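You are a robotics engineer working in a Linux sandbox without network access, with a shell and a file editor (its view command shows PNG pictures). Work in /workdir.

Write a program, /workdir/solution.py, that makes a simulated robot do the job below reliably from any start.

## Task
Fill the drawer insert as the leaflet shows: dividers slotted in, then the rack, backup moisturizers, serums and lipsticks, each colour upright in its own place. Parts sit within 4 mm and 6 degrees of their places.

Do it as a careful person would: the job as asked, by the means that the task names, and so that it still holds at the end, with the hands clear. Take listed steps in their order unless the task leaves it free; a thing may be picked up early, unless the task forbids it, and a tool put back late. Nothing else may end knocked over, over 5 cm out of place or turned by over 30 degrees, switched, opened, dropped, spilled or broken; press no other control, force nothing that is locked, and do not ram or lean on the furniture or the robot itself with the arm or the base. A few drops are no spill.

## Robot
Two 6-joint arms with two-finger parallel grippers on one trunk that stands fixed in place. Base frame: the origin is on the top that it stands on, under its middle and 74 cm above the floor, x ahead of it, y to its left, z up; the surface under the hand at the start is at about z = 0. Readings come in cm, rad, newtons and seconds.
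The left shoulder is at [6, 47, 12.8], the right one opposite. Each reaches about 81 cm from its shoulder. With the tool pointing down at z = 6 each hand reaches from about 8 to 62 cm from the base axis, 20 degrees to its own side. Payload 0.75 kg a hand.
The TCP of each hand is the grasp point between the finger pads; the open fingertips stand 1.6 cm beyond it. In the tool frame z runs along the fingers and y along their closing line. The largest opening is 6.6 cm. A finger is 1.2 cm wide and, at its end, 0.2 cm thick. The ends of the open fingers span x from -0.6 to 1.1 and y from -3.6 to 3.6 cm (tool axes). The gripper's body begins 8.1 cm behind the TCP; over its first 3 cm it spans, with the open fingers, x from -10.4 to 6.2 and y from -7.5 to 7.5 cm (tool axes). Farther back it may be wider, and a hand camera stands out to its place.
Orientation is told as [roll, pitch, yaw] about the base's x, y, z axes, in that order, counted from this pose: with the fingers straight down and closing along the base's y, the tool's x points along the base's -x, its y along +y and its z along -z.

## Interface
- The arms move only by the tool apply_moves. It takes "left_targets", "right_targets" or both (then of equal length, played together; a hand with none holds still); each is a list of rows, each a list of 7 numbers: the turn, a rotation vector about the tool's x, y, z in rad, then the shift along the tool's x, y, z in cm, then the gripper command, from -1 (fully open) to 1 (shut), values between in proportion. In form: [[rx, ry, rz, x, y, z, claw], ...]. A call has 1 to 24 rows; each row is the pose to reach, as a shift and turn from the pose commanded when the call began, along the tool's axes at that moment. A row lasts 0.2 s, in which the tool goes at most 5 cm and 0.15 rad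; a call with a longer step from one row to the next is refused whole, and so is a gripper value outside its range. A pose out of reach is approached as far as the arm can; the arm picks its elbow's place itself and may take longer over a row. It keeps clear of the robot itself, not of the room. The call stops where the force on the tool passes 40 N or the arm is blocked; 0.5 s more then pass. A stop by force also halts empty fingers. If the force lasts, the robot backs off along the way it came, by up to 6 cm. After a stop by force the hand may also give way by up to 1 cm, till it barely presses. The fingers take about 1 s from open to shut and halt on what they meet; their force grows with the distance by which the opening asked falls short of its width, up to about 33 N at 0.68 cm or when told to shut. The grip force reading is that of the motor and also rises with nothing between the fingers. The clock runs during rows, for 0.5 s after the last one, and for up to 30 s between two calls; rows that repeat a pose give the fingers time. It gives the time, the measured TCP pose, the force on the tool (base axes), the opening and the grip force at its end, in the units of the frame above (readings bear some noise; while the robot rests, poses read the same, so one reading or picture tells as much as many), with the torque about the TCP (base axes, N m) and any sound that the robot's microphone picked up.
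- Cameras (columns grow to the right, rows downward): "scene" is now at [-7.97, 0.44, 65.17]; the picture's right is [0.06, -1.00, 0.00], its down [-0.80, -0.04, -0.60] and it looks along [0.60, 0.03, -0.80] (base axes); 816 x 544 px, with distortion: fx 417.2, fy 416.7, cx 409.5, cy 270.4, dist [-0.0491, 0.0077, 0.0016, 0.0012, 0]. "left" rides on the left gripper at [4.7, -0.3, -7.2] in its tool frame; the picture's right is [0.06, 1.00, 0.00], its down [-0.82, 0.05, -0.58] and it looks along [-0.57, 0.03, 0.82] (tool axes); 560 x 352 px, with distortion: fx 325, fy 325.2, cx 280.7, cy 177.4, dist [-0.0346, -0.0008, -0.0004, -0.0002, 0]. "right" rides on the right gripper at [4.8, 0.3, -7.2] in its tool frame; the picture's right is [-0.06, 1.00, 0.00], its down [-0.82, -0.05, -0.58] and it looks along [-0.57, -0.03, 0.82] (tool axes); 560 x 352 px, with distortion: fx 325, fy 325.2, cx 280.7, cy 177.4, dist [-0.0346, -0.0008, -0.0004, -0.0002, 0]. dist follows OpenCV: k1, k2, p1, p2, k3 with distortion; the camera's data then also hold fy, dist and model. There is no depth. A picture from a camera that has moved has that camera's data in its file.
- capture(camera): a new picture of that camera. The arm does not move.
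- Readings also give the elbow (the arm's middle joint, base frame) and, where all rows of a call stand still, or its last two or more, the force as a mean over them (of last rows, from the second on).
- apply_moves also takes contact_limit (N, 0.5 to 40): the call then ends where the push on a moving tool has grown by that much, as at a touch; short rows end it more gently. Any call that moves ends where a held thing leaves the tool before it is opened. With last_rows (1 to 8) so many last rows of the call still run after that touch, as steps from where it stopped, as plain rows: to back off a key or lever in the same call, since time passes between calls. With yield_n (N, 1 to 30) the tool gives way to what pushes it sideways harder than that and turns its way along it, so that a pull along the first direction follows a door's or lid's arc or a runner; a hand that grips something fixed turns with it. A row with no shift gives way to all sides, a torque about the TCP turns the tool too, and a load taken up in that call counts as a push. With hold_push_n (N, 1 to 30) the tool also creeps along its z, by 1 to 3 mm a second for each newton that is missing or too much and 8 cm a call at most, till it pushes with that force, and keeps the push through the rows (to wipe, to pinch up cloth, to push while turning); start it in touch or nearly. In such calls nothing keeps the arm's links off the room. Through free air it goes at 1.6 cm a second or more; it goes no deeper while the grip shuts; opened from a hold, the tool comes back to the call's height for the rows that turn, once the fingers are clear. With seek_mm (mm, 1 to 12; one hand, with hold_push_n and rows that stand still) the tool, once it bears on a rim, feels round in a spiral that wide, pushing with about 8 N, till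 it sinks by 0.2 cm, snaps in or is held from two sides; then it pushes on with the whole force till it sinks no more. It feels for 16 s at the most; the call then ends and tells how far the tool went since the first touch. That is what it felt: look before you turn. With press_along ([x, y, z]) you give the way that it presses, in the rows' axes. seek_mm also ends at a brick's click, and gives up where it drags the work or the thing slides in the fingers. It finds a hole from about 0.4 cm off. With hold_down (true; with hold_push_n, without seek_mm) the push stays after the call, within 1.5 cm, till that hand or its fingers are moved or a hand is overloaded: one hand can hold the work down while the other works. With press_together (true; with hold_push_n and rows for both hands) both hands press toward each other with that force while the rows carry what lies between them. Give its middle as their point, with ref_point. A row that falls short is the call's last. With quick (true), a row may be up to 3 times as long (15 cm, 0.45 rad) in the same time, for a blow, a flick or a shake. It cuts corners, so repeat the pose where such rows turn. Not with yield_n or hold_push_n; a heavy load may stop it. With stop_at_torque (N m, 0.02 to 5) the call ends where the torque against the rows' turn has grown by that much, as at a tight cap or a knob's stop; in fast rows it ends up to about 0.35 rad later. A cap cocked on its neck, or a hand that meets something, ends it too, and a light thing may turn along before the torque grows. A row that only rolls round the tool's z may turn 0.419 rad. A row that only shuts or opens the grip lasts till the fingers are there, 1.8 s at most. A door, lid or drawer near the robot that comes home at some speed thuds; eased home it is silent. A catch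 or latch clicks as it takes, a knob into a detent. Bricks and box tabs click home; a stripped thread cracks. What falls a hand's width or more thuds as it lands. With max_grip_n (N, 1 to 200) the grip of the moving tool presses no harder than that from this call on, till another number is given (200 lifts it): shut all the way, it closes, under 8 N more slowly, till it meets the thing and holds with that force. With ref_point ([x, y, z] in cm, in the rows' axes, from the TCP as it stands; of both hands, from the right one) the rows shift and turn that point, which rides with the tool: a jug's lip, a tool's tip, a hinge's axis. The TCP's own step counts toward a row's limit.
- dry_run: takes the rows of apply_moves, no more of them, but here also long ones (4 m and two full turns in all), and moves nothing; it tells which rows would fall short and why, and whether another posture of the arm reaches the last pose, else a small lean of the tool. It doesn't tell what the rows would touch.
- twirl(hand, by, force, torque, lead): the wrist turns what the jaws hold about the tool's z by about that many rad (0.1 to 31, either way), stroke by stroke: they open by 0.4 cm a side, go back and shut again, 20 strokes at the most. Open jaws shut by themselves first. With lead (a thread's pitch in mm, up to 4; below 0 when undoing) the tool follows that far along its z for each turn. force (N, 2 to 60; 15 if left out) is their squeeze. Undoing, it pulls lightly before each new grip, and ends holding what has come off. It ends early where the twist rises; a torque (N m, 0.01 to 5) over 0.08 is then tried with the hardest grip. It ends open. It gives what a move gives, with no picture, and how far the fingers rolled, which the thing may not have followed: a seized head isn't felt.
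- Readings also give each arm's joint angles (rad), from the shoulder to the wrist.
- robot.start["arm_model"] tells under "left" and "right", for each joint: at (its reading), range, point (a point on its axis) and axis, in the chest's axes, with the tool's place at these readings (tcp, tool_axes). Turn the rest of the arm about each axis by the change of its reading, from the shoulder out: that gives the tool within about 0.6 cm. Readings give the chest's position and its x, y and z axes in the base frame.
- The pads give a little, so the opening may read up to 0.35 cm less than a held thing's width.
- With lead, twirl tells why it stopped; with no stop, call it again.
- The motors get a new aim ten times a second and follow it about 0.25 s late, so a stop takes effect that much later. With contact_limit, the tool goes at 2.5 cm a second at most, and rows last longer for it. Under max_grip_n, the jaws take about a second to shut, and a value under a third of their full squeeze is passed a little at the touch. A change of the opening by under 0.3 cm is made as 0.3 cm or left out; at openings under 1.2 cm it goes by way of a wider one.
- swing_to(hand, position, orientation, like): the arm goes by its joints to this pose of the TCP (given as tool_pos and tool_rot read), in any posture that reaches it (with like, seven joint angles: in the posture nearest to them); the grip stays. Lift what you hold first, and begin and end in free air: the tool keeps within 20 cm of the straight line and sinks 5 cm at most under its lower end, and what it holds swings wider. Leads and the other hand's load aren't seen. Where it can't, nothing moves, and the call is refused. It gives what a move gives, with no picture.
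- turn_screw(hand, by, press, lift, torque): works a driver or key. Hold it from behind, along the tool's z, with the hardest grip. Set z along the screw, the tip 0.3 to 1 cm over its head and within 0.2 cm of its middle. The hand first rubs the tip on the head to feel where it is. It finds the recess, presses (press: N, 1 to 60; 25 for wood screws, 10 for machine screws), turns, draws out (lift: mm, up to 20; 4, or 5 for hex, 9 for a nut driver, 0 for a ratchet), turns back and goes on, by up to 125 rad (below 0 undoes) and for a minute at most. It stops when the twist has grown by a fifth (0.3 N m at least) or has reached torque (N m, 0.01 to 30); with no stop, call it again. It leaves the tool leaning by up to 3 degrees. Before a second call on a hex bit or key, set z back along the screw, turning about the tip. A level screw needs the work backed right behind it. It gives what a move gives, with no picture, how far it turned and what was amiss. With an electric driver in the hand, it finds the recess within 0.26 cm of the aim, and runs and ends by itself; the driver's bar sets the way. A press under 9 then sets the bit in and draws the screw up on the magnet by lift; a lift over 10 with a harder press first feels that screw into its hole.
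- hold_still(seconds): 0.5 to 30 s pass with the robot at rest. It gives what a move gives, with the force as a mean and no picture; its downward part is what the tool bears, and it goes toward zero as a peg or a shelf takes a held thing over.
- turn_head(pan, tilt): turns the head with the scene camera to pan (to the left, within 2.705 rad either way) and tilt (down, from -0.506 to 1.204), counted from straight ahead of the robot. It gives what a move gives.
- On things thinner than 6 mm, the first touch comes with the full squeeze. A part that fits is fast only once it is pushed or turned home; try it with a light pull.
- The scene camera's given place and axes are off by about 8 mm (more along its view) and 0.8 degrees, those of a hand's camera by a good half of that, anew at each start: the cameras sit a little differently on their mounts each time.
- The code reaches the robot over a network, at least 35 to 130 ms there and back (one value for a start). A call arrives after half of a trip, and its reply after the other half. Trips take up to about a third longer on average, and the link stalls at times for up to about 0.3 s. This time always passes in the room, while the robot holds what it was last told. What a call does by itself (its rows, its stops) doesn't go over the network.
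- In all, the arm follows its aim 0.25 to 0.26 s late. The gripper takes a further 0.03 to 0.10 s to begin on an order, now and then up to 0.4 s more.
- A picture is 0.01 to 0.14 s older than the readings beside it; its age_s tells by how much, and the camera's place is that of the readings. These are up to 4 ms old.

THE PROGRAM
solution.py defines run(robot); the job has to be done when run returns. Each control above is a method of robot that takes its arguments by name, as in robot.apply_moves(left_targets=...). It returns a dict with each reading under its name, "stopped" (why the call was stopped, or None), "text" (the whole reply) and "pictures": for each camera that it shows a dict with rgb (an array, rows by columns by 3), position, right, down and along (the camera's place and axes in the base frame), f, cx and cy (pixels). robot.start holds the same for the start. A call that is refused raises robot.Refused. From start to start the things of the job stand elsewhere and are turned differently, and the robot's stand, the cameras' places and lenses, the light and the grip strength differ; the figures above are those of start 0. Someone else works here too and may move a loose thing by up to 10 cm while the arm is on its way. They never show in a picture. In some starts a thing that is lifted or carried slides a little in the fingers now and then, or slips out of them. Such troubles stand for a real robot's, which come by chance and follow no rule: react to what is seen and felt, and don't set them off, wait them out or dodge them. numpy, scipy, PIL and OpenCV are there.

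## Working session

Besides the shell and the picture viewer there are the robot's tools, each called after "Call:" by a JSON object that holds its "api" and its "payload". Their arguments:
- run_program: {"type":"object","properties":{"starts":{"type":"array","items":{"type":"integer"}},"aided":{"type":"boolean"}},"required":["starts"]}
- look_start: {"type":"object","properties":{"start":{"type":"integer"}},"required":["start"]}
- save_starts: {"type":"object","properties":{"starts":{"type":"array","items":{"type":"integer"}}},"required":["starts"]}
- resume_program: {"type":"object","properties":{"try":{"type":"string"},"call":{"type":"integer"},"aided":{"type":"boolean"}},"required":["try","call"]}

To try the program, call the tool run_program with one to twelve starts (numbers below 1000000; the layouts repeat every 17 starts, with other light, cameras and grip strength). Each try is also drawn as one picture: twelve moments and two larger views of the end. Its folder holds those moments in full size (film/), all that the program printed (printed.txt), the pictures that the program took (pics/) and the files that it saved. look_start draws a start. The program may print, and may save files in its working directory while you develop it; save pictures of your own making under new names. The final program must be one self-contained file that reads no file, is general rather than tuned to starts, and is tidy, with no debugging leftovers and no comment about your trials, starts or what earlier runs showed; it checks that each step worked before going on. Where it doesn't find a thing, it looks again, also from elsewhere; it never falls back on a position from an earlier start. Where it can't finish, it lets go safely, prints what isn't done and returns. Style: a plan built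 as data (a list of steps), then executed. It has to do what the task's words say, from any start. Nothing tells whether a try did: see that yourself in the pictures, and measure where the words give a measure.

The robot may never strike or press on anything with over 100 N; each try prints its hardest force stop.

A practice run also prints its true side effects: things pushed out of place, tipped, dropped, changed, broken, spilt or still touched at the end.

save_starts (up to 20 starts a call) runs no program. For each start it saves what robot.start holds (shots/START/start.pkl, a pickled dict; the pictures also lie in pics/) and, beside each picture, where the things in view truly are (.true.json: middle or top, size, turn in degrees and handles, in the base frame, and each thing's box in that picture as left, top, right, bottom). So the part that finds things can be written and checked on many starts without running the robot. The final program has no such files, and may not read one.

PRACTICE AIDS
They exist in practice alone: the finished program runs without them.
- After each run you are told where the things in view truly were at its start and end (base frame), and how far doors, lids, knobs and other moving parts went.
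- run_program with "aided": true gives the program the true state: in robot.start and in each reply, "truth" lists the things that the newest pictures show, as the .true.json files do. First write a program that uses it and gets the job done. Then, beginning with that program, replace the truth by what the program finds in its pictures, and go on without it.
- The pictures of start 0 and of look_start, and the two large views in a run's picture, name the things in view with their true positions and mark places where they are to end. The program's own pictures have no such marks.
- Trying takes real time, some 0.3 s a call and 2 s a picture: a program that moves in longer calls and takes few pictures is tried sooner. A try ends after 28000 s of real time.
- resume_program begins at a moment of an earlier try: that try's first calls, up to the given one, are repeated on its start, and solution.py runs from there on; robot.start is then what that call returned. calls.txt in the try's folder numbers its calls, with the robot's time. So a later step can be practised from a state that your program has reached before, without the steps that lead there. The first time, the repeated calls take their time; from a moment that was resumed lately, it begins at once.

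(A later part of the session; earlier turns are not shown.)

```bash
cd /workdir; cat src/m_plan.py src/l_a_watching.py
```

```text
# ----------------------------------------------------------------------------
# Getting out of trouble
# ----------------------------------------------------------------------------

DROPS = (0.05, 0.6, 1.2)


class Stuck(Trouble):
    """No move can be found for a step."""


def back_off(world, arm):
    """Takes a hand straight up from the work, and notes if it has lost what it held."""
    if arm.load is not None and not grips(arm):
        arm.load.attach(None)
        arm.load.doubted, arm.load = True, None
    if moving_points(arm, arm.q)[:, 2].min() < TALLEST - 3.0:
        arm.follow([raised(arm, arm.q, LIFT * share) for share in eased(6)])
    if arm.load is None and arm.claw > -1.0:
        arm.set_gap(FULL_GAP)


def set_down(world, arm):
    """Puts what a hand holds into the stop that suits its grasp best. It is let go higher if it sits deep in the fingers."""
    thing = arm.load
    for group in chain(stops(world, thing, FEW_SPOTS), last_resorts(world, thing)):
        for drop in DROPS:
            arm.grip = arm.grip._replace(drop=drop)
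            planner = Planner(world, thing)
            move = cheapest(planner.move(None, place) for place in group if not 0 < place.entry < drop)
            if move.arm:
                return Placing(world, arm, move.place).run()
    raise Trouble(f'there is no place to set the {thing.name} down')


def lower_and_open(world, arm):
    """Takes what a hand holds down to whatever is below it, and lets go."""
    obstacles, path = Obstacles(world), [arm.q]
    while len(path) < 100:
        points = moving_points(arm, path[-1])
        if obstacles.clearance(points) < 0.6 or np.min(points[:, 2] - world.ground(points[:, :2])) < 0.6:
            break
        path.append(raised(arm, path[-1], -0.5))
    arm.follow(path)
    arm.set_gap(arm.grip.opening)
    back_off(world, arm)


def recover(world):
    """Gets both hands clear and empty, and looks again for all that is in doubt."""
    for arm in world.arms.values():
        back_off(world, arm)
    if world.in_doubt():
        world.review(look_over(world))
        search(world, world.in_doubt())
    for arm in world.arms.values():
        if arm.load is not None:
            set_down(world, arm)


def make_room(world, thing, place):
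    """Takes away the neighbour that is most in the way of grasping a thing."""
    others = [t for t in world.resting([thing]) if norm(t.middle - thing.middle) < 16.0 and not t.placed and not KINDS[t.kind].turns]
    move = Planner(world, thing, others).first_move(place)
    if move.arm:
        hand = cKDTree(apply(move.start @ move.grasp, hand_skin(move.grip.opening)))
        for other in sorted(others, key=lambda t: hand.query(apply(t.T, t.shape.skin(0.6)))[0].min()):
            planner = Planner(world, other)
            for group in stops(world, other, FEW_SPOTS, thing.middle):
                away = cheapest(planner.move(other.T, stop) for stop in group)
                if away.arm:
                    return transfer(world, other, away)
    outside = np.any(np.abs(apply(inverse(world.insert.T), thing.middle)[:2]) > OUTER)
    if outside and Planner(world, thing, [world.insert]).first_move(place).arm:
        return shove_insert(world, thing)
    thing.doubted = True
    raise Stuck(f'neither hand can get at the {thing.name}')


# ----------------------------------------------------------------------------
# The job
# ----------------------------------------------------------------------------

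# A step puts one of the parts whose names begin with part into a place. Later steps can't do without a needed one.
Step = namedtuple('Step', 'part place needed')
MOVES_PER_STEP, PASSES = 12, 3
ALLOWED_SHIFT, ALLOWED_TURN = 0.4, np.radians(6)


def make_plan(world):
    plan = [Step('long divider', in_insert(world, x, 0.0, ACROSS), True) for x in LONG_ROWS]
    plan += [Step('short divider', in_insert(world, SHORT_ROW, y), True) for y in SHORT_GROOVES]
    plan += [Step('rack', in_insert(world, RACK_ROW, 0.0, ACROSS), True)]
    for colours, kind, row in ((JARS, 'jar', JAR_ROW), (SERUMS, 'serum', SERUM_ROW)):
        plan += [Step(f'{colour} {kind}', in_insert(world, row, y), False) for colour, y in zip(colours, CELLS)][::-1]
    return plan + [Step(f'{colour} lipstick', in_rack(world, 2 - k), False) for k, colour in enumerate(LIPSTICKS)]


def sits(thing, place, share=0.7):
    """Whether a thing is in a place, within this share of what the job allows.

    A close fit holds a part better sideways than the cameras can tell, once it is all the way down."""
    seat, sideways = place.at(0.0), 0.4 if FITTINGS[thing.kind].wriggle else 1.0
    shift = norm((thing.middle - apply(seat, thing.shape.middle)) * [sideways, sideways, 1.0])
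    if KINDS[thing.kind].turns:
        turn = min(norm(offset(T, seat)[3:]) for T in like_poses(thing, thing.T))
    else:
        turn = angle_between(thing.T[:3, 2], seat[:3, 2])
    return shift < share * ALLOWED_SHIFT and turn < share * ALLOWED_TURN


def parts_for(world, step):
    return [thing for thing in world.things.values() if thing.name.startswith(step.part) and not thing.placed]


def is_done(world, step):
    """A part that is seen to sit in the step's place counts as placed, and from then on rides with its base."""
    for thing in parts_for(world, step):
        if thing in world.resting() and not thing.doubted and sits(thing, step.place):
            thing.placed = step.place
            thing.attach(step.place.base)
            thing.put(min(like_poses(thing, thing.T), key=lambda T: norm(offset(T, step.place.at(0.0)))))
            if thing is world.rack:
                thing.level()
    return any(thing.placed is step.place for thing in world.things.values())


def advance(world, step):
    """Makes the next move for a step."""
    parts = parts_for(world, step)
    if not any(thing.found for thing in parts):
        search(world, parts)
    moves = [(Planner(world, thing).first_move(step.place), thing) for thing in parts if thing.found]
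    if not moves:
        raise Stuck(f'no {step.part} is to be seen')
    move, thing = min(moves, key=lambda pair: pair[0].cost)
    if move.arm:
        transfer(world, thing, move)
    else:
        make_room(world, thing, step.place)


def do_step(world, step):
    """Tells whether the step got done."""
    stuck = 0
    for _ in range(MOVES_PER_STEP):
        if stuck > 1 or is_done(world, step):
            break
        checkpoint(world, step.part)  #DBG
        try:
            recover(world)
            if not is_done(world, step):
                advance(world, step)
        except Trouble as trouble:
            print(f'{step.part}: {trouble}')
            stuck += isinstance(trouble, Stuck)
            note('TROUBLE', trouble)  #DBG
    return is_done(world, step)


def inspect(world):
    """Looks at the rack and the goods once more, and takes those that no longer sit in their places off the list."""
    views = [view for arm in free_arms(world) for view in look_from(world, arm, world.insert.middle, INSPECTION_VIEW)]
    placed = [thing for thing in world.things.values() if thing.placed]
    world.insert.loosen(4 * STIRRED)
    world.fit(views, [world.insert, *placed])
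    for thing in placed:
        if not thing.kind.endswith('divider') and len(world.support(views, thing)) >= PLAIN_SIGHT:
            guesses = [(thing.T, 0.1 * STIRRED), (thing.T, spread((0.3, 0.3, 0.1), min(0.05, 0.3 / thing.shape.radius)))]
            support = world.weigh(views, thing, [world.insert], guesses)
            report(world, 'inspect %.2f' % support, thing, thing.placed.base, thing.placed.seat)  #DBG
            if support < 0.7 * LEAST_SUPPORT or not sits(thing, thing.placed, 1.0):
                thing.placed, thing.doubted = None, True


def leave(world):
    """Gets both hands empty and clear of the work, as far as that can be done."""
    for arm, action in product(world.arms.values(), (back_off, set_down, back_off, lower_and_open, rest)):
        if arm.load is not None or action in (back_off, rest):
            try:
                action(world, arm)
            except Trouble as trouble:
                print(trouble)


def carry_out(world, plan):
    for _ in range(PASSES):
        world.barred = []
        if all(do_step(world, step) or not step.needed for step in plan):
            inspect(world)
            if all(is_done(world, step) for step in plan):
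                return
        leave(world)


def run(robot):
    world = World(robot)
    plan = make_plan(world)
    try:
        survey(world)
        carry_out(world, plan)
    except Trouble as trouble:
        print(trouble)
    checkpoint(world, 'end')  #DBG
    leave(world)
    left = [step.part for step in plan if not is_done(world, step)]
    print('Not done: ' + ', '.join(left) if left else 'The insert is filled.')
# ----------------------------------------------------------------------------
# Watching the work
# ----------------------------------------------------------------------------

STIRRED = spread((0.12, 0.12, 0.02), (0.002, 0.002, 0.008))
SLID = spread((0.06, 0.01, 0.06), (0.004, 0.015, 0.002))
SLIPPED = spread((0.4, 0.02, 0.6), (0.01, 0.12, 0.005))
WATCH_POSTS = list(product((27.0, 34.0), (0.5, 0.8, 1.1), (-1.2, -0.8, -0.4, 0.0, 0.4)))


def corners(thing):
    """The corners of a thing's underside, or two points of its axis if it is round."""
    if not KINDS[thing.kind].turns:
        return np.array([0 * UP, 0.5 * thing.shape.high[2] * UP])
    return np.array(list(product(*zip(thing.shape.low[:2], thing.shape.high[:2]), [0.0])))


class Lookout:
    """Judges from where the other hand best sees a held thing against the base that it goes into."""

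    def __init__(self, world, worker, tool, base):
        self.world, self.worker, self.watcher = world, worker, world.other(worker)
        self.held, self.base = Placed(worker.load.shape, tool @ worker.load.local), Placed(base.shape, base.T)
        self.scene = [Placed(t.shape, t.T) for t in world.known([worker.load])] + [self.held] + worker.parts(worker.solve(tool))
        self.known = np.linalg.inv(spread(0.3, 0.03)) + self._information(worker.side, tool @ worker.camera.local, self.scene)

    def _information(self, camera, T, scene):
        view, parts = View(self.world.robot.start['pictures'][camera], Placed(None, T)), []
        for placed in (self.held, self.base):
            J = Edges(view, placed, scene, 8.0).slopes()[0] @ lever(placed.T[:3, 3] - self.held.T[:3, 3])
            parts.append(J.T @ J * 30 / (30 + len(J)) + 1e-4 * np.eye(6))
        return parts[0] @ np.linalg.solve(sum(parts), parts[1])

    def doubt(self, q):
        """How uncertain the thing's corners are with the watcher at these joints."""
        scene, camera = self.scene + self.watcher.parts(q), self.watcher.tool_at(q) @ self.watcher.camera.local
        cov = np.linalg.inv(self.known + self._information(self.watcher.side, camera, scene)
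                            + self._information('scene', self.world.head.T, scene))
        levers = [lever(self.held.T[:3, :3] @ corner)[:3] for corner in corners(self.worker.load)]
        return np.sqrt(max(np.trace(L @ cov @ L.T) for L in levers))

    def take_post(self, corridor, enough):
        """Moves the watcher to a better post, clear of the worker's corridor, unless it sees well enough."""
        world, watcher, now = self.world, self.watcher, self.doubt(self.watcher.q)
        note('POST', 'now', now, enough)  #DBG
        if now < enough:
            return
        target, taken = apply(self.held.T, self.held.shape.middle), Sweep(self.worker, corridor)
        posts = [q for distance, tilt, turn in WATCH_POSTS
                 for q in islice(viewpoints(world, watcher, target, distance, tilt, turn * watcher.sign), 1)]
        posts = sorted(((self.doubt(q), q) for q in posts if taken.distance(watcher, [q]) > ARM_GAP), key=lambda post: post[0])
        note('POST', np.array([p[0] for p in posts]))  #DBG
        for doubt, q in posts[:4]:
            if doubt < 0.85 * now:
                path = route(world, watcher, q)
                if Sweep(self.worker, [self.worker.q]).distance(watcher, path) > ARM_GAP:
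                    return watcher.follow(path)
```

```bash
cd /workdir; cat src/l_b_skills.py
```

```text
# ----------------------------------------------------------------------------
# Picking up and setting down
# ----------------------------------------------------------------------------

HOVER, BRINK = 5.0, 2.4
SWINGS = ((0.0, -0.25, 0.25), (-0.5, 0.5, -0.75, 0.75, -1.0, 1.0))


def stray(points, T, goal):
    """How far points of a thing are from where they are at the goal: across at most, and each in height."""
    miss = apply(T, points) - apply(goal, points)
    return np.linalg.norm(miss[:, :2], axis=1).max(), miss[:, 2]


def settle(arm, tool, points, bound, learns=(0.8, 0.5, 0.4, 0.3, 0.3)):
    """Brings the tool to a pose, again and again until these points of it are within a bound. Tells if it had to move."""
    for count, learn in enumerate(learns):
        across, heights = stray(points, arm.tool.T, tool)
        note('SETTLE', across, np.abs(heights).max(), (1000 * arm.sag).round())  #DBG
        if across < bound * (1 + 0.1 * count) and np.abs(heights).max() < 0.15 + bound:
            break
        arm.approach(tool, learn)
    return count > 0


def check_before_grasp(world, arm, thing, doubt):
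    """Raises Trouble unless the thing, and all else, is about where it is believed to be."""
    views, axis = world.look(arm.side, 'scene'), thing.T[:3, 2]
    guesses = [(thing.T, doubt), (thing.T, spread((0.5, 0.5, 0.1), min(0.1, 0.5 / thing.shape.radius)))]
    world.weigh(views, thing, nearby(world, thing), guesses)
    world.judge(views, thing, 1.2 * LEAST_SUPPORT)
    report(world, 'hover', thing)  #DBG
    world.review(views[1:])
    if thing.doubted or world.in_doubt():
        raise Trouble('not in sight where it was: ' + ', '.join(t.name for t in world.known() if t.doubted))
    if angle_between(thing.T[:3, 2], axis) > 0.2:
        raise Trouble(f'the {thing.name} leans another way than it seemed')


def grips(arm):
    """Whether the fingers are as far apart as the thing is wide."""
    return max(0.15, arm.grip.width - 0.45) < arm.gap < arm.grip.width + 0.15


def close_in(world, arm, thing, grasp):
    """Takes the open hand to a thing that is right before it, and shuts it."""
    tips = TIP[None, :3, 3]
    arm.set_gap(arm.grip.opening)
    settle(arm, withdrawn(thing.T @ grasp, BRINK), tips, 0.15)
    check_before_grasp(world, arm, thing, 0.1 * STIRRED)
    settle(arm, withdrawn(thing.T @ grasp, BRINK), tips, 0.2)
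    arm.follow(arm.line(thing.T @ grasp, 0.6))
    note('REACHED', offset(arm.tool.T, thing.T @ grasp))  #DBG
    arm.set_gap(0.0)
    note('GRIPPED', thing.name, arm.gap, offset(arm.tool.T, thing.T @ grasp))  #DBG
    if not grips(arm):
        thing.doubted = True
        arm.set_gap(arm.grip.opening)
        arm.lift(LIFT)
        raise Trouble(f'the fingers missed the {thing.name}')


def pick(world, move, thing):
    arm, tool = move.arm, move.start @ move.grasp
    arm.grip, q = move.grip, arm.solve(tool)
    thing.put(move.start)
    rise = max(HOVER, TALLEST - apply(tool, TIP[:3, 3])[2])
    try:
        travel(world, arm, raised(arm, q, rise), descent(arm, q))
        check_before_grasp(world, arm, thing, STIRRED)
        if Planner(world, thing).crowding(thing.T @ move.grasp) == np.inf:
            raise Trouble(f'there is no room to grasp the {thing.name} so')
        close_in(world, arm, thing, move.grasp)
    except OutOfReach:
        world.barred.append((arm, tool))
        raise
    take_hold(world, arm, thing, move.grasp)
    arm.lift(LIFT)
    watch_load(world, arm, world.look(arm.side, 'scene'), SLID)
    report(world, 'lifted', thing)  #DBG


def take_hold(world, arm, thing, grasp):
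    """The fingers have drawn the thing into their middle and turned it square to them."""
    thing.attach(arm.tool)
    arm.load = thing
    spot, closing = apply(inverse(thing.local), TIP[:3, 3]), grasp[:3, 1]
    spot -= closing * (closing @ (spot - thing.shape.middle))
    thing.loosen(spread((0.04, 0.3, 0.04), (0.05, 0.01, 0.05)))
    square = offset(pose(R=grasp[:3, :3].T), thing.local)
    J = np.zeros((3, len(world.beliefs.cov)))
    J[:, thing.slot] = lever(thing.local[:3, :3] @ spot)[[1, 3, 5]]
    world.beliefs.observe(J, np.array([-apply(thing.local, spot)[1], square[3], square[5]]), np.diag([0.04, 0.012, 0.008]) ** 2)


def slips(thing, swings):
    """Guesses of how a held thing may have slid down, and swung about the line between the fingers."""
    tool = thing.parent.T
    pivot = apply(tool, TIP[:3, 3])
    return [(pose(pivot - fall * UP, rot_exp(swing * tool[:3, 1])) @ shifted(thing.T, -pivot), 0.5 * SLIPPED)
            for fall, swing in product((0.4, 1.2), swings)]


def watch_load(world, arm, views, doubt):
    """Sees how a thing sits in the fingers by now. Raises Trouble if it is gone."""
    thing, others = arm.load, nearby(world, arm.load)
    if not grips(arm):
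        raise Trouble(f'the {thing.name} is no longer in the fingers')
    world.weigh(views, thing, others, [(thing.T, doubt), (thing.T, SLIPPED)])
    for swings in SWINGS:
        supports = {view.camera: world.support([view], thing) for view in views if view.camera in world.arms}
        means = {side: each.mean() for side, each in supports.items() if len(each) >= PLAIN_SIGHT}
        if min(means.values(), default=1.0) < 1.2 * LEAST_SUPPORT and means.get(world.other(arm).side, 0.0) < GOOD_SUPPORT:
            note('SLIPS', swings)  #DBG
            world.weigh(views, thing, others, [(thing.T, doubt)] + slips(thing, swings))


# Heights over the entry: where a thing is lined up, and how far it is pressed to find the mouth.
POISE, PRESS = 0.5, -0.7
# The aims of one try after another, along the thing and across it, counted towards the arm's shoulder.
SEARCH = np.array([(0.0, 0.0), (0.0, 0.04), (0.0, 0.12), (0.0, -0.1), (0.12, 0.04), (-0.12, 0.04)])
# How well a thing is lined up, how widely it is wriggled on its way in, and how far it keeps off its groove's end at first.
Fitting = namedtuple('Fitting', 'bound wriggle shy', defaults=(0.0, 0.0))
FITTINGS = {'long divider': Fitting(0.08, 0.1), 'short divider': Fitting(0.07, 0.15, 0.2), 'rack': Fitting(0.08, 0.1),
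            'lipstick': Fitting(0.1, 0.08), 'jar': Fitting(0.12), 'serum': Fitting(0.12)}
# For one push to the seat after another: the aim along the thing, the share of the wriggle, and the height that will do.
PUSHES = ((0.06, 0.6, 0.35), (-0.08, 1.0, 0.55), (0.16, 1.0, 0.8))


class Placing:
    """Sets the thing that an arm holds into a place."""

    def __init__(self, world, arm, place):
        self.world, self.arm, self.place, self.thing = world, arm, place, arm.load
        self.grip, self.fitting = arm.grip, FITTINGS[self.thing.kind] if place.entry else Fitting(0.4)

    def tool(self, height, aside=(0.0, 0.0)):
        """The tool's pose with the thing so high over the entry."""
        return self.place.at(self.place.entry + height) @ pose((*aside, 0.0)) @ inverse(self.thing.local)

    def views(self):
        return self.world.look(self.arm.side, self.world.other(self.arm).side, 'scene')

    def look(self, doubt, touched=False):
        """Returns how high the thing's corners are above their seat."""
        world, thing, base = self.world, self.thing, self.place.base
        if touched and self.place.entry:
            base.loosen(STIRRED)
        views = self.views()
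        watch_load(world, self.arm, views, doubt)
        report(world, 'down' if touched else 'above', thing, base, self.place.seat)  #DBG
        if KINDS[thing.kind].turns == 1 and base is world.insert and world.check_way_round(thing, views[1:]):
            raise Trouble(f'the {thing.name} is the wrong way round')
        if self.place.entry and world.support(views, base).mean() < 0.8 * LEAST_SUPPORT:
            base.doubted = True
            raise Trouble(f'the {base.name} is not where it was')
        return stray(corners(thing), thing.T, self.place.at(0.0))[1]

    def check_room(self):
        """Raises Trouble if the thing sits so in the fingers that the hand can't set it in."""
        tools = [self.tool(POISE), self.tool(self.grip.drop - self.place.entry)]
        if not (all(reachable(self.world, self.arm, self.arm.solve(T), 0.02) for T in tools)
                and Obstacles(self.world).clearance(apply(tools[1], hand_skin(self.arm.gap))) > 0.08):
            raise Trouble(f'the {self.thing.name} has shifted too far in the fingers')

    def slide(self, tool, wriggle):
        self.arm.follow(self.arm.wriggle(tool, wriggle) if wriggle else self.arm.line(tool, 0.4))
        note('DOWN', offset(self.arm.tool.T, tool), self.arm.force)  #DBG
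        return self.look(9 * SLID, True)

    def line_up(self, aside):
        self.check_room()
        points = apply(self.thing.local, corners(self.thing))
        if settle(self.arm, self.tool(POISE, aside), points, self.fitting.bound) and self.place.entry:
            self.look(0.3 * SLID)
            settle(self.arm, self.tool(POISE, aside), points, self.fitting.bound, (0.3,) * 5)

    def enter(self, aside):
        """One try at getting it in. Tells whether it is down on its seat, or in a holder's shallow slot."""
        entry, drop, (_, wriggle, shy) = self.place.entry, self.grip.drop, self.fitting
        self.line_up(aside - (shy, 0.0))
        if entry:
            heights = self.slide(self.tool(max(PRESS, drop - entry), aside - (shy, 0.0)), wriggle)
            if self.place.base.kind in HOLDERS:
                return heights.mean() < max(entry - 0.2, drop + 0.25)
            if heights.max() > entry - 0.35:
                return False
        for along, share, enough in PUSHES:
            if shy and entry:
                self.arm.follow(self.arm.line(self.tool(PRESS - 0.2, (along, 0.0)), 0.2))
            if self.slide(self.tool(drop - entry - 0.05), share * wriggle).max() < drop + enough:
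                return True
        return False

    def carry(self):
        arm, above = self.arm, self.arm.solve(self.tool(1.6))
        corridor = [raised(arm, above, 3.0), above, arm.solve(self.tool(-self.place.entry))]
        travel(self.world, arm, above, corridor)
        if self.place.entry:
            Lookout(self.world, arm, self.tool(0.0), self.place.base).take_post(corridor, 0.5 * self.fitting.bound)
        self.look(SLID)

    def let_go(self):
        world, arm, thing = self.world, self.arm, self.thing
        arm.set_gap(self.grip.opening)
        arm.load = None
        thing.attach(self.place.base)
        arm.lift(LIFT + 1.0)
        arm.set_gap(FULL_GAP)
        seated = pose(np.r_[thing.T[:2, 3], self.place.at(0.0)[2, 3]], self.place.at(0.0)[:3, :3])
        guesses = [(seated, spread((0.15, 0.15, 0.08), 0.01)), (thing.T, spread(0.3, min(0.08, 0.3 / thing.shape.radius)))]
        thing.doubted = world.weigh(self.views(), thing, nearby(world, thing), guesses) < LEAST_SUPPORT
        report(world, 'left', thing, self.place.base, self.place.seat)  #DBG
        if thing.doubted:
            raise Trouble(f'the {thing.name} did not stay as it was put')

    def run(self):
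        try:
            self.carry()
        except OutOfReach:
            self.world.barred.append((self.arm, self.tool(-self.place.entry)))
            raise
        towards = np.sign(apply(inverse(self.place.at(0.0)), SHOULDERS[self.arm.side])[:2])
        for aside in SEARCH * towards:
            if self.enter(aside):
                return self.let_go()
            note('AGAIN')  #DBG
            self.check_room()
            self.arm.follow(self.arm.line(self.tool(1.2), 0.8))
            self.look(4 * SLID, True)
        raise Trouble(f'the {self.thing.name} does not go in')


def pass_over(world, giver):
    """Passes a thing that is held by its top and bottom to the other hand, which takes it from above its top."""
    thing, taker = giver.load, world.other(giver)
    cost, T, grasp = Meetings(world, thing).best(giver, inverse(thing.local))
    note('MEETING', cost, T is not None and (T[:3], grasp[:3]))  #DBG
    if cost == np.inf:
        raise Trouble(f'the {thing.name} can not be passed to the other hand')
    travel(world, giver, giver.solve(T @ inverse(thing.local)))
    travel(world, taker, taker.solve(withdrawn(thing.T @ grasp, STANDOFF)))
    taker.follow(taker.line(withdrawn(thing.T @ grasp, HOVER), 1.5))
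    watch_load(world, giver, world.look(*world.arms, 'scene'), 4 * SLID)
    taker.grip = GRIPS[thing.kind]
    close_in(world, taker, thing, grasp)
    giver.set_gap(giver.grip.opening)
    giver.load = None
    take_hold(world, taker, thing, grasp)
    giver.lift(STANDOFF)
    giver.set_gap(FULL_GAP)
    watch_load(world, taker, world.look(*world.arms, 'scene'), 4 * SLID)
    report(world, 'passed', thing)  #DBG


def transfer(world, thing, move):
    pick(world, move, thing)
    if move.place:
        Placing(world, move.arm, move.place).run()
    else:
        pass_over(world, move.arm)


SHOVE, SHOVE_START = 2.6, 2.0


def shove_insert(world, thing):
    """Draws the insert away from a thing, with the fingers against the inside of the opposite wall."""
    insert, planner = world.insert, Planner(world, thing)
    beside = apply(inverse(insert.T), thing.middle)[:2]
    axis = int(np.argmax(np.abs(beside) - OUTER))
    way, along = -np.sign(beside[axis]) * np.eye(3)[axis], np.eye(3)[1 - axis]
    push = unit(insert.T[:3, :3] @ way * [1, 1, 0])
    choices = []
    for arm, aside, lean in product(world.arms.values(), (0.0, 3.0, -3.0), LEANS):
        spot = apply(insert.T, way * (INNER[axis] - SHOVE_START) + aside * along + (FLOOR + 1.2) * UP)
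        tool = outward(arm, spot, lean) @ pose(-TIP[:3, 3])
        end = shifted(tool, (SHOVE_START + SHOVE - 0.7) * push)
        choices.append((abs(aside) + planner.strain(arm, tool) + planner.strain(arm, end) + planner.crowding(tool), arm, tool, end))
    cost, arm, tool, end = min(choices, key=lambda choice: choice[0])
    if cost == np.inf:
        raise Trouble('neither hand can move the insert')
    travel(world, arm, raised(arm, arm.solve(tool), HOVER), [arm.solve(tool), arm.solve(end)])
    arm.set_gap(0.0)
    arm.follow(arm.line(tool, 0.6))
    insert.doubted = True
    arm.follow(arm.line(end, 0.3))
    arm.follow(arm.line(shifted(end, -push), 0.5))
    insert.put(pose(np.r_[(insert.T[:3, 3] + SHOVE * push)[:2], MAT_HEIGHT], rot_z(heading(insert.T[:3, 0]))))
    insert.loosen(spread((0.4, 0.4, 0.05), (0.003, 0.003, 0.03)))
```

Call:
{"api": "run_program", "payload": {"starts": [401,402,403,404,405,406]}}

```text
start 401: the program ran to its end; ended at 2027 s after 1210 calls; force stops 0; side effects: none; picture: runs/037_start401/film.png
truly, at the start (base frame, cm): drawer insert middle [39.7, 5.4, 2.8], turned -90.0 degrees; long divider middle [25.2, 5.4, 2.3], turned -90.0 degrees; long divider middle [21.8, 5.4, 2.3], turned -90.0 degrees; short divider middle [43.6, -14.1, 2.3], turned 0.0 degrees; short divider middle [43.6, -17.6, 2.3], turned 0.0 degrees; short divider middle [43.6, -21.1, 2.3], turned 0.0 degrees; backup moisturizer middle [37.9, 27.6, 3.3], turned -117.0 degrees; backup moisturizer middle [31.8, 50.3, 3.1], turned -116.0 degrees; backup moisturizer middle [37.7, 36.8, 3.3], turned -81.0 degrees; backup moisturizer middle [47.1, 27.4, 3.3], turned -63.0 degrees; face serum middle [12.9, 28.7, 1.8], turned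 -92.0 degrees; face serum middle [29.5, 25.4, 5.4], turned -83.0 degrees; face serum middle [22.6, 48.8, 5.4], turned -139.0 degrees; face serum middle [8.2, 12.3, 4.5], turned 164.0 degrees; lipstick rack middle [36.9, -34.4, 3.0], turned 0.0 degrees; lipstick middle [15.8, 1.4, 3.7], turned -25.0 degrees
truly, at the end (base frame, cm): drawer insert middle [39.9, 5.3, 2.8], turned -90.0 degrees; long divider middle [42.7, 5.3, 3.2], turned -90.0 degrees; long divider middle [36.7, 5.3, 3.2], turned -90.0 degrees; short divider middle [42.6, 5.3, 3.2], turned 0.0 degrees; short divider middle [42.6, 12.4, 3.2], turned 0.0 degrees; short divider middle [42.5, -1.8, 3.2], turned 0.0 degrees; backup moisturizer middle [46.0, 16.0, 4.2], turned -151.0 degrees; backup moisturizer middle [46.1, 8.8, 4.2], turned -154.0 degrees; backup moisturizer middle [46.1, 1.8, 4.2], turned -99.0 degrees; backup moisturizer middle [46.0, -5.4, 4.2], turned -96.0 degrees; face serum middle [39.6, 16.0, 6.3], turned 43.0 degrees; face serum middle [39.7, 8.8, 6.3], turned -30.0 degrees; face serum middle [39.8, 1.7, 6.3], turned 147.0 degrees; face serum middle [39.6, -5.2, 6.3], turned 92.0 degrees; lipstick rack middle [33.1, 5.1, 3.9], turned 90.0 degrees; lipstick middle [33.1, 15.6, 6.9], turned -9.0 degrees
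blue jar: the blue jar leans another way than it seemed
white jar: the left arm was stopped: stopped in row 5 (left hand): the held thing left the tool; the commanded pose is now the measured one
teal serum: not in sight where it was: red lipstick
brown serum: the left arm was stopped: stopped in row 6 (left hand): the held thing left the tool; the commanded pose is now the measured one
The insert is filled.

start 402: the program ran to its end; ended at 2173 s after 1260 calls; force stops 0; side effects: none; picture: runs/037_start402/film.png
truly, at the start (base frame, cm): drawer insert middle [36.3, 4.6, 3.2], turned -89.0 degrees; long divider middle [25.2, 5.4, 2.3], turned -90.0 degrees; long divider middle [21.8, 5.4, 2.3], turned -90.0 degrees; short divider middle [43.6, -14.1, 2.3], turned 0.0 degrees; short divider middle [43.6, -17.6, 2.3], turned 0.0 degrees; short divider middle [43.6, -21.1, 2.3], turned 0.0 degrees; backup moisturizer middle [37.9, 27.6, 3.3], turned -117.0 degrees; backup moisturizer middle [46.7, 48.3, 3.3], turned 32.0 degrees; backup moisturizer middle [37.7, 36.8, 3.3], turned -81.0 degrees; backup moisturizer middle [26.0, 48.4, 3.3], turned -117.0 degrees; face serum middle [21.5, 28.1, 5.4], turned 6.0 degrees; face serum middle [29.5, 25.4, 5.4], turned -83.0 degrees; face serum middle [35.1, 47.4, 5.4], turned 122.0 degrees; face serum middle [20.8, 40.8, 5.4], turned -128.0 degrees; lipstick rack middle [36.9, -34.4, 3.0], turned 0.0 degrees; lipstick middle [15.0, -7.6, 0.9], turned -88.0 degrees
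truly, at the end (base frame, cm): drawer insert middle [39.7, 4.0, 2.8], turned -90.0 degrees; long divider middle [36.6, 4.1, 3.2], turned -90.0 degrees; long divider middle [42.6, 4.0, 3.2], turned -90.0 degrees; short divider middle [42.4, 11.1, 3.2], turned 0.0 degrees; short divider middle [42.4, 4.0, 3.2], turned 0.0 degrees; short divider middle [42.4, -3.1, 3.2], turned 0.0 degrees; backup moisturizer middle [46.0, 14.8, 4.2], turned -133.0 degrees; backup moisturizer middle [46.0, 7.6, 4.2], turned -67.0 degrees; backup moisturizer middle [45.9, 0.4, 4.2], turned -112.0 degrees; backup moisturizer middle [45.9, -6.6, 4.2], turned 113.0 degrees; face serum middle [39.6, 14.8, 6.3], turned 53.0 degrees; face serum middle [39.6, 7.6, 6.3], turned -35.0 degrees; face serum middle [39.5, 0.7, 6.3], turned 24.0 degrees; face serum middle [39.5, -6.6, 6.3], turned 41.0 degrees; lipstick rack middle [32.8, 4.1, 3.9], turned 90.0 degrees; lipstick middle [32.8, 14.5, 6.9], turned 154.0 degrees
yellow serum: not in sight where it was: yellow serum
The insert is filled.

start 403: the program ran to its end; ended at 1976 s after 1127 calls; force stops 0; side effects: none; picture: runs/037_start403/film.png
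truly, at the start (base frame, cm): drawer insert middle [39.2, 6.6, 2.8], turned -91.0 degrees; long divider middle [25.2, 5.4, 2.3], turned -90.0 degrees; long divider middle [21.8, 5.4, 2.3], turned -90.0 degrees; short divider middle [43.6, -14.1, 2.3], turned 0.0 degrees; short divider middle [43.6, -17.6, 2.3], turned 0.0 degrees; short divider middle [43.6, -21.1, 2.3], turned 0.0 degrees; backup moisturizer middle [35.4, 42.8, 3.3], turned -75.0 degrees; backup moisturizer middle [37.8, 30.0, 3.3], turned -80.0 degrees; backup moisturizer middle [24.5, 47.2, 3.3], turned 105.0 degrees; backup moisturizer middle [46.0, 47.3, 3.3], turned 152.0 degrees; face serum middle [10.7, 12.1, 4.5], turned -44.0 degrees; face serum middle [45.2, 25.9, 5.4], turned -19.0 degrees; face serum middle [38.4, 55.4, 1.8], turned 180.0 degrees; face serum middle [20.6, 31.8, 5.4], turned 15.0 degrees; lipstick rack middle [36.9, -34.4, 3.0], turned 0.0 degrees; lipstick middle [9.0, 4.4, 3.7], turned -133.0 degrees
truly, at the end (base frame, cm): drawer insert middle [39.5, 6.6, 2.8], turned -91.0 degrees; long divider middle [36.2, 6.7, 3.2], turned -91.0 degrees; long divider middle [42.2, 6.5, 3.2], turned -91.0 degrees; short divider middle [42.3, 13.6, 3.2], turned -2.0 degrees; short divider middle [42.1, 6.5, 3.2], turned -2.0 degrees; short divider middle [42.0, -0.6, 3.2], turned -2.0 degrees; backup moisturizer middle [46.0, 17.0, 4.2], turned -105.0 degrees; backup moisturizer middle [45.7, 10.0, 4.2], turned -99.0 degrees; backup moisturizer middle [45.6, 2.8, 4.2], turned 32.0 degrees; backup moisturizer middle [45.5, -4.3, 4.2], turned 77.0 degrees; face serum middle [39.6, 17.3, 6.3], turned 40.0 degrees; face serum middle [39.2, 10.2, 6.3], turned 43.0 degrees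; face serum middle [39.3, 3.0, 6.3], turned 122.0 degrees; face serum middle [39.1, -4.0, 6.3], turned 46.0 degrees; lipstick rack middle [32.7, 6.8, 3.9], turned 89.0 degrees; lipstick middle [32.8, 17.2, 6.9], turned -103.0 degrees
red lipstick: not in sight where it was: red lipstick
The insert is filled.

start 404: the program ran to its end; ended at 1589 s after 915 calls; force stops 0; side effects: none; picture: runs/037_start404/film.png
truly, at the start (base frame, cm): drawer insert middle [39.7, 5.4, 2.8], turned -90.0 degrees; long divider middle [25.2, 5.4, 2.3], turned -90.0 degrees; long divider middle [21.8, 5.4, 2.3], turned -90.0 degrees; short divider middle [43.6, -14.1, 2.3], turned 0.0 degrees; short divider middle [43.6, -17.6, 2.3], turned 0.0 degrees; short divider middle [43.6, -21.1, 2.3], turned 0.0 degrees; backup moisturizer middle [24.2, 49.0, 3.3], turned -118.0 degrees; backup moisturizer middle [44.5, 48.1, 3.3], turned 133.0 degrees; backup moisturizer middle [45.7, 39.7, 3.3], turned 59.0 degrees; backup moisturizer middle [45.5, 30.2, 3.3], turned 124.0 degrees; face serum middle [28.7, 33.1, 5.4], turned -1.0 degrees; face serum middle [27.0, 27.1, 5.4], turned 52.0 degrees; face serum middle [38.0, 40.7, 5.4], turned -35.0 degrees; face serum middle [19.8, 28.5, 5.4], turned -144.0 degrees; lipstick rack middle [36.9, -34.4, 3.0], turned 0.0 degrees; lipstick middle [15.0, -19.5, 0.9], turned 90.0 degrees
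truly, at the end (base frame, cm): drawer insert middle [39.9, 5.5, 2.8], turned -90.0 degrees; long divider middle [42.7, 5.6, 3.2], turned -90.0 degrees; long divider middle [36.7, 5.6, 3.2], turned -90.0 degrees; short divider middle [42.5, 12.6, 3.2], turned 0.0 degrees; short divider middle [42.7, -1.5, 3.2], turned 0.0 degrees; short divider middle [42.6, 5.6, 3.2], turned 0.0 degrees; backup moisturizer middle [45.9, 16.4, 4.2], turned 167.0 degrees; backup moisturizer middle [46.1, 9.2, 4.2], turned 55.0 degrees; backup moisturizer middle [46.2, 2.0, 4.2], turned 46.0 degrees; backup moisturizer middle [46.2, -5.1, 4.2], turned 70.0 degrees; face serum middle [39.7, 16.2, 6.3], turned 20.0 degrees; face serum middle [39.8, 9.0, 6.3], turned 104.0 degrees; face serum middle [39.8, 2.0, 6.3], turned -65.0 degrees; face serum middle [39.9, -5.2, 6.3], turned -109.0 degrees; lipstick rack middle [32.9, 5.6, 3.9], turned 90.0 degrees; lipstick middle [32.9, 16.0, 6.9], turned -125.0 degrees
The insert is filled.

start 405: the program ran to its end; ended at 1902 s after 1090 calls; force stops 0; side effects: none; picture: runs/037_start405/film.png
truly, at the start (base frame, cm): drawer insert middle [39.7, 5.4, 2.8], turned -90.0 degrees; long divider middle [25.2, 5.4, 2.3], turned -90.0 degrees; long divider middle [21.8, 5.4, 2.3], turned -90.0 degrees; short divider middle [43.6, -14.1, 2.3], turned 0.0 degrees; short divider middle [43.6, -17.6, 2.3], turned 0.0 degrees; short divider middle [43.6, -21.1, 2.3], turned 0.0 degrees; backup moisturizer middle [37.9, 27.6, 3.3], turned -117.0 degrees; backup moisturizer middle [44.8, 45.5, 3.3], turned -39.0 degrees; backup moisturizer middle [23.7, 49.3, 3.3], turned 76.0 degrees; backup moisturizer middle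 [47.1, 27.4, 3.3], turned -63.0 degrees; face serum middle [20.0, 36.7, 5.4], turned -132.0 degrees; face serum middle [29.5, 25.4, 5.4], turned -83.0 degrees; face serum middle [32.5, 38.7, 5.4], turned 153.0 degrees; face serum middle [12.2, 23.2, 1.8], turned 93.0 degrees; lipstick rack middle [39.3, -41.4, 2.9], turned 92.0 degrees; lipstick middle [9.6, 8.5, 3.7], turned -51.0 degrees
truly, at the end (base frame, cm): drawer insert middle [39.8, 5.4, 2.8], turned -90.0 degrees; long divider middle [36.6, 5.4, 3.2], turned -90.0 degrees; long divider middle [42.6, 5.4, 3.2], turned -90.0 degrees; short divider middle [42.5, 12.5, 3.2], turned -1.0 degrees; short divider middle [42.5, -1.8, 3.2], turned 0.0 degrees; short divider middle [42.5, 5.3, 3.2], turned 0.0 degrees; backup moisturizer middle [45.9, 16.1, 4.2], turned -128.0 degrees; backup moisturizer middle [46.1, 9.0, 4.2], turned -93.0 degrees; backup moisturizer middle [46.1, 1.7, 4.2], turned -57.0 degrees; backup moisturizer middle [46.0, -5.3, 4.2], turned -105.0 degrees; face serum middle [39.7, 16.0, 6.3], turned -97.0 degrees; face serum middle [39.6, 8.9, 6.3], turned -54.0 degrees; face serum middle [39.7, 2.0, 6.3], turned 152.0 degrees; face serum middle [39.5, -5.3, 6.3], turned -169.0 degrees; lipstick rack middle [32.8, 5.5, 3.9], turned -90.0 degrees; lipstick middle [32.7, 15.8, 6.9], turned -81.0 degrees
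short divider: not in sight where it was: short divider 3
short divider: not in sight where it was: blue jar
brown serum: not in sight where it was: brown serum
The insert is filled.

start 406: the program ran to its end; ended at 1772 s after 1146 calls; force stops 0; side effects: none; picture: runs/037_start406/film.png
truly, at the start (base frame, cm): drawer insert middle [38.0, 3.1, 2.8], turned -91.0 degrees; long divider middle [25.2, 0.4, 2.3], turned -90.0 degrees; long divider middle [21.8, 0.4, 2.3], turned -90.0 degrees; short divider middle [43.6, -19.1, 2.3], turned 0.0 degrees; short divider middle [43.6, -22.6, 2.3], turned 0.0 degrees; short divider middle [43.6, -26.1, 2.3], turned 0.0 degrees; backup moisturizer middle [37.9, 22.6, 3.3], turned -117.0 degrees; backup moisturizer middle [45.8, 28.2, 3.3], turned 130.0 degrees; backup moisturizer middle [37.7, 31.8, 3.3], turned -81.0 degrees; backup moisturizer middle [29.3, 43.2, 3.3], turned -119.0 degrees; face serum middle [10.8, 14.1, 4.5], turned -72.0 degrees; face serum middle [29.5, 20.4, 5.4], turned -83.0 degrees; face serum middle [44.0, 39.9, 5.4], turned -27.0 degrees; face serum middle [12.4, 33.9, 1.8], turned 84.0 degrees; lipstick rack middle [21.4, -33.0, 3.0], turned -176.0 degrees; lipstick middle [14.8, -11.4, 0.9], turned 99.0 degrees
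truly, at the end (base frame, cm): drawer insert middle [39.8, 2.7, 2.8], turned -92.0 degrees; long divider middle [36.7, 2.9, 3.2], turned -92.0 degrees; long divider middle [42.6, 2.7, 3.2], turned -92.0 degrees; short divider middle [42.8, 9.8, 3.2], turned -2.0 degrees; short divider middle [42.6, 2.7, 3.2], turned -2.0 degrees; short divider middle [42.3, -4.4, 3.2], turned -2.0 degrees; backup moisturizer middle [46.6, 13.3, 4.2], turned -132.0 degrees; backup moisturizer middle [46.2, 5.9, 4.2], turned 117.0 degrees; backup moisturizer middle [45.9, -1.0, 4.2], turned -117.0 degrees; backup moisturizer middle [45.9, -8.0, 4.2], turned 131.0 degrees; face serum middle [40.1, 13.3, 6.3], turned 7.0 degrees; face serum middle [39.9, 6.2, 6.3], turned -39.0 degrees; face serum middle [39.5, -0.8, 6.3], turned -72.0 degrees; face serum middle [39.2, -7.9, 6.3], turned -13.0 degrees; lipstick rack middle [33.1, 2.9, 3.9], turned -92.0 degrees; lipstick middle [33.5, 13.3, 6.9], turned -126.0 degrees
teal serum: the left arm was stopped: stopped in row 6 (left hand): the arm was blocked (upper arm on something outside); the commanded pose is now the measured one
The insert is filled.
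```

```bash
cd /workdir; export OMP_NUM_THREADS=1; python3 dev/ends.py "037_*"; cat dev/ends.py; ls runs/037_start406; wc -l runs/037_start406/calls.txt
```

```text
"""ends.py RUNGLOB..: the last moment of each try, the middle of it enlarged"""
import sys,glob,cv2,numpy as np,os
ims=[]
for d in sorted(x for a in sys.argv[1:] for x in glob.glob('/workdir/runs/'+a)):
    im=cv2.imread(sorted(glob.glob(d+'/film/*'))[-1]);h,w=im.shape[:2]
    big=cv2.resize(im[int(.27*h):int(.62*h),int(.3*w):int(.65*w)],(450,300),interpolation=cv2.INTER_CUBIC)
    im=np.hstack([cv2.resize(im,(330,220),interpolation=cv2.INTER_AREA)[np.minimum(np.arange(300),219)],big]);im[220:,:330]=0
    cv2.putText(im,os.path.basename(d),(5,260),0,.8,(0,255,255),2);ims.append(im)
if len(ims)%2: ims.append(0*ims[0])
cv2.imwrite('/workdir/v/a.png',np.vstack([np.hstack(ims[k:k+2]) for k in range(0,len(ims),2)]))
calls.txt
film
film.png
pics
printed.txt
solution.py
1146 runs/037_start406/calls.txt
```

View /workdir/v/a.png

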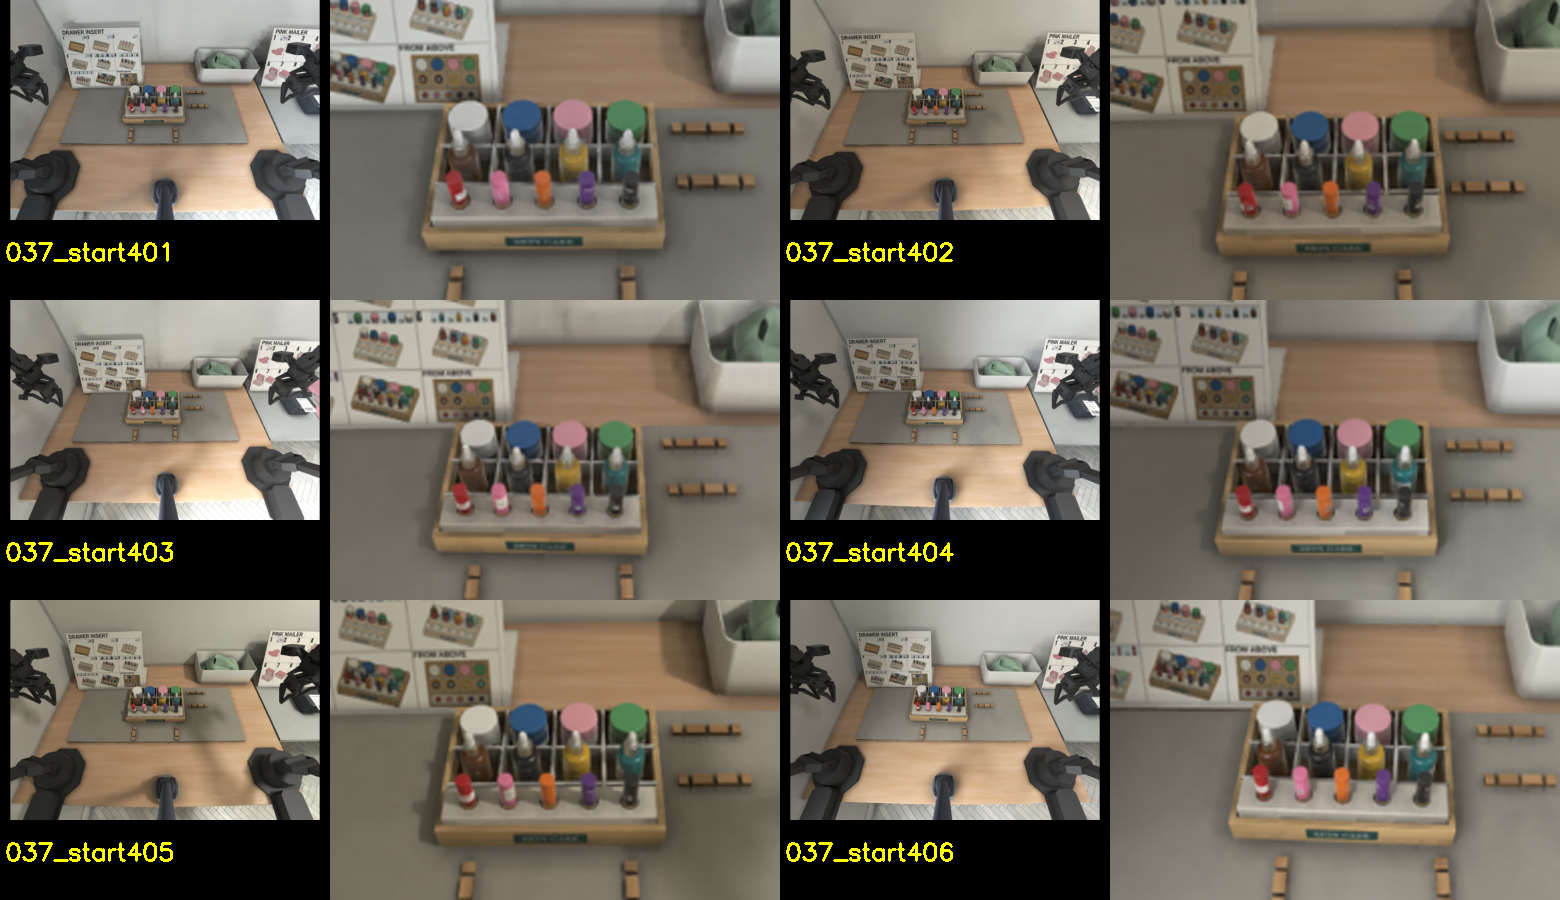

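```bash
cd /workdir; grep -n -i "block\|stopp" runs/037_start406/calls.txt | head; sed -n 1,5p runs/037_start406/calls.txt; cat runs/037_start406/printed.txt; ls runs/037_start406/pics | wc -l; grep -l -i "blocked" runs/*/printed.txt runs/*/calls.txt
```

```text
1 1.2 s turn_head
2 2.4 s hold_still
3 2.5 s capture
4 5.2 s apply_moves
5 7.3 s apply_moves
teal serum: the left arm was stopped: stopped in row 6 (left hand): the arm was blocked (upper arm on something outside); the commanded pose is now the measured one
The insert is filled.
974
runs/008_start15/printed.txt
runs/008_start4/printed.txt
runs/037_start406/printed.txt
```

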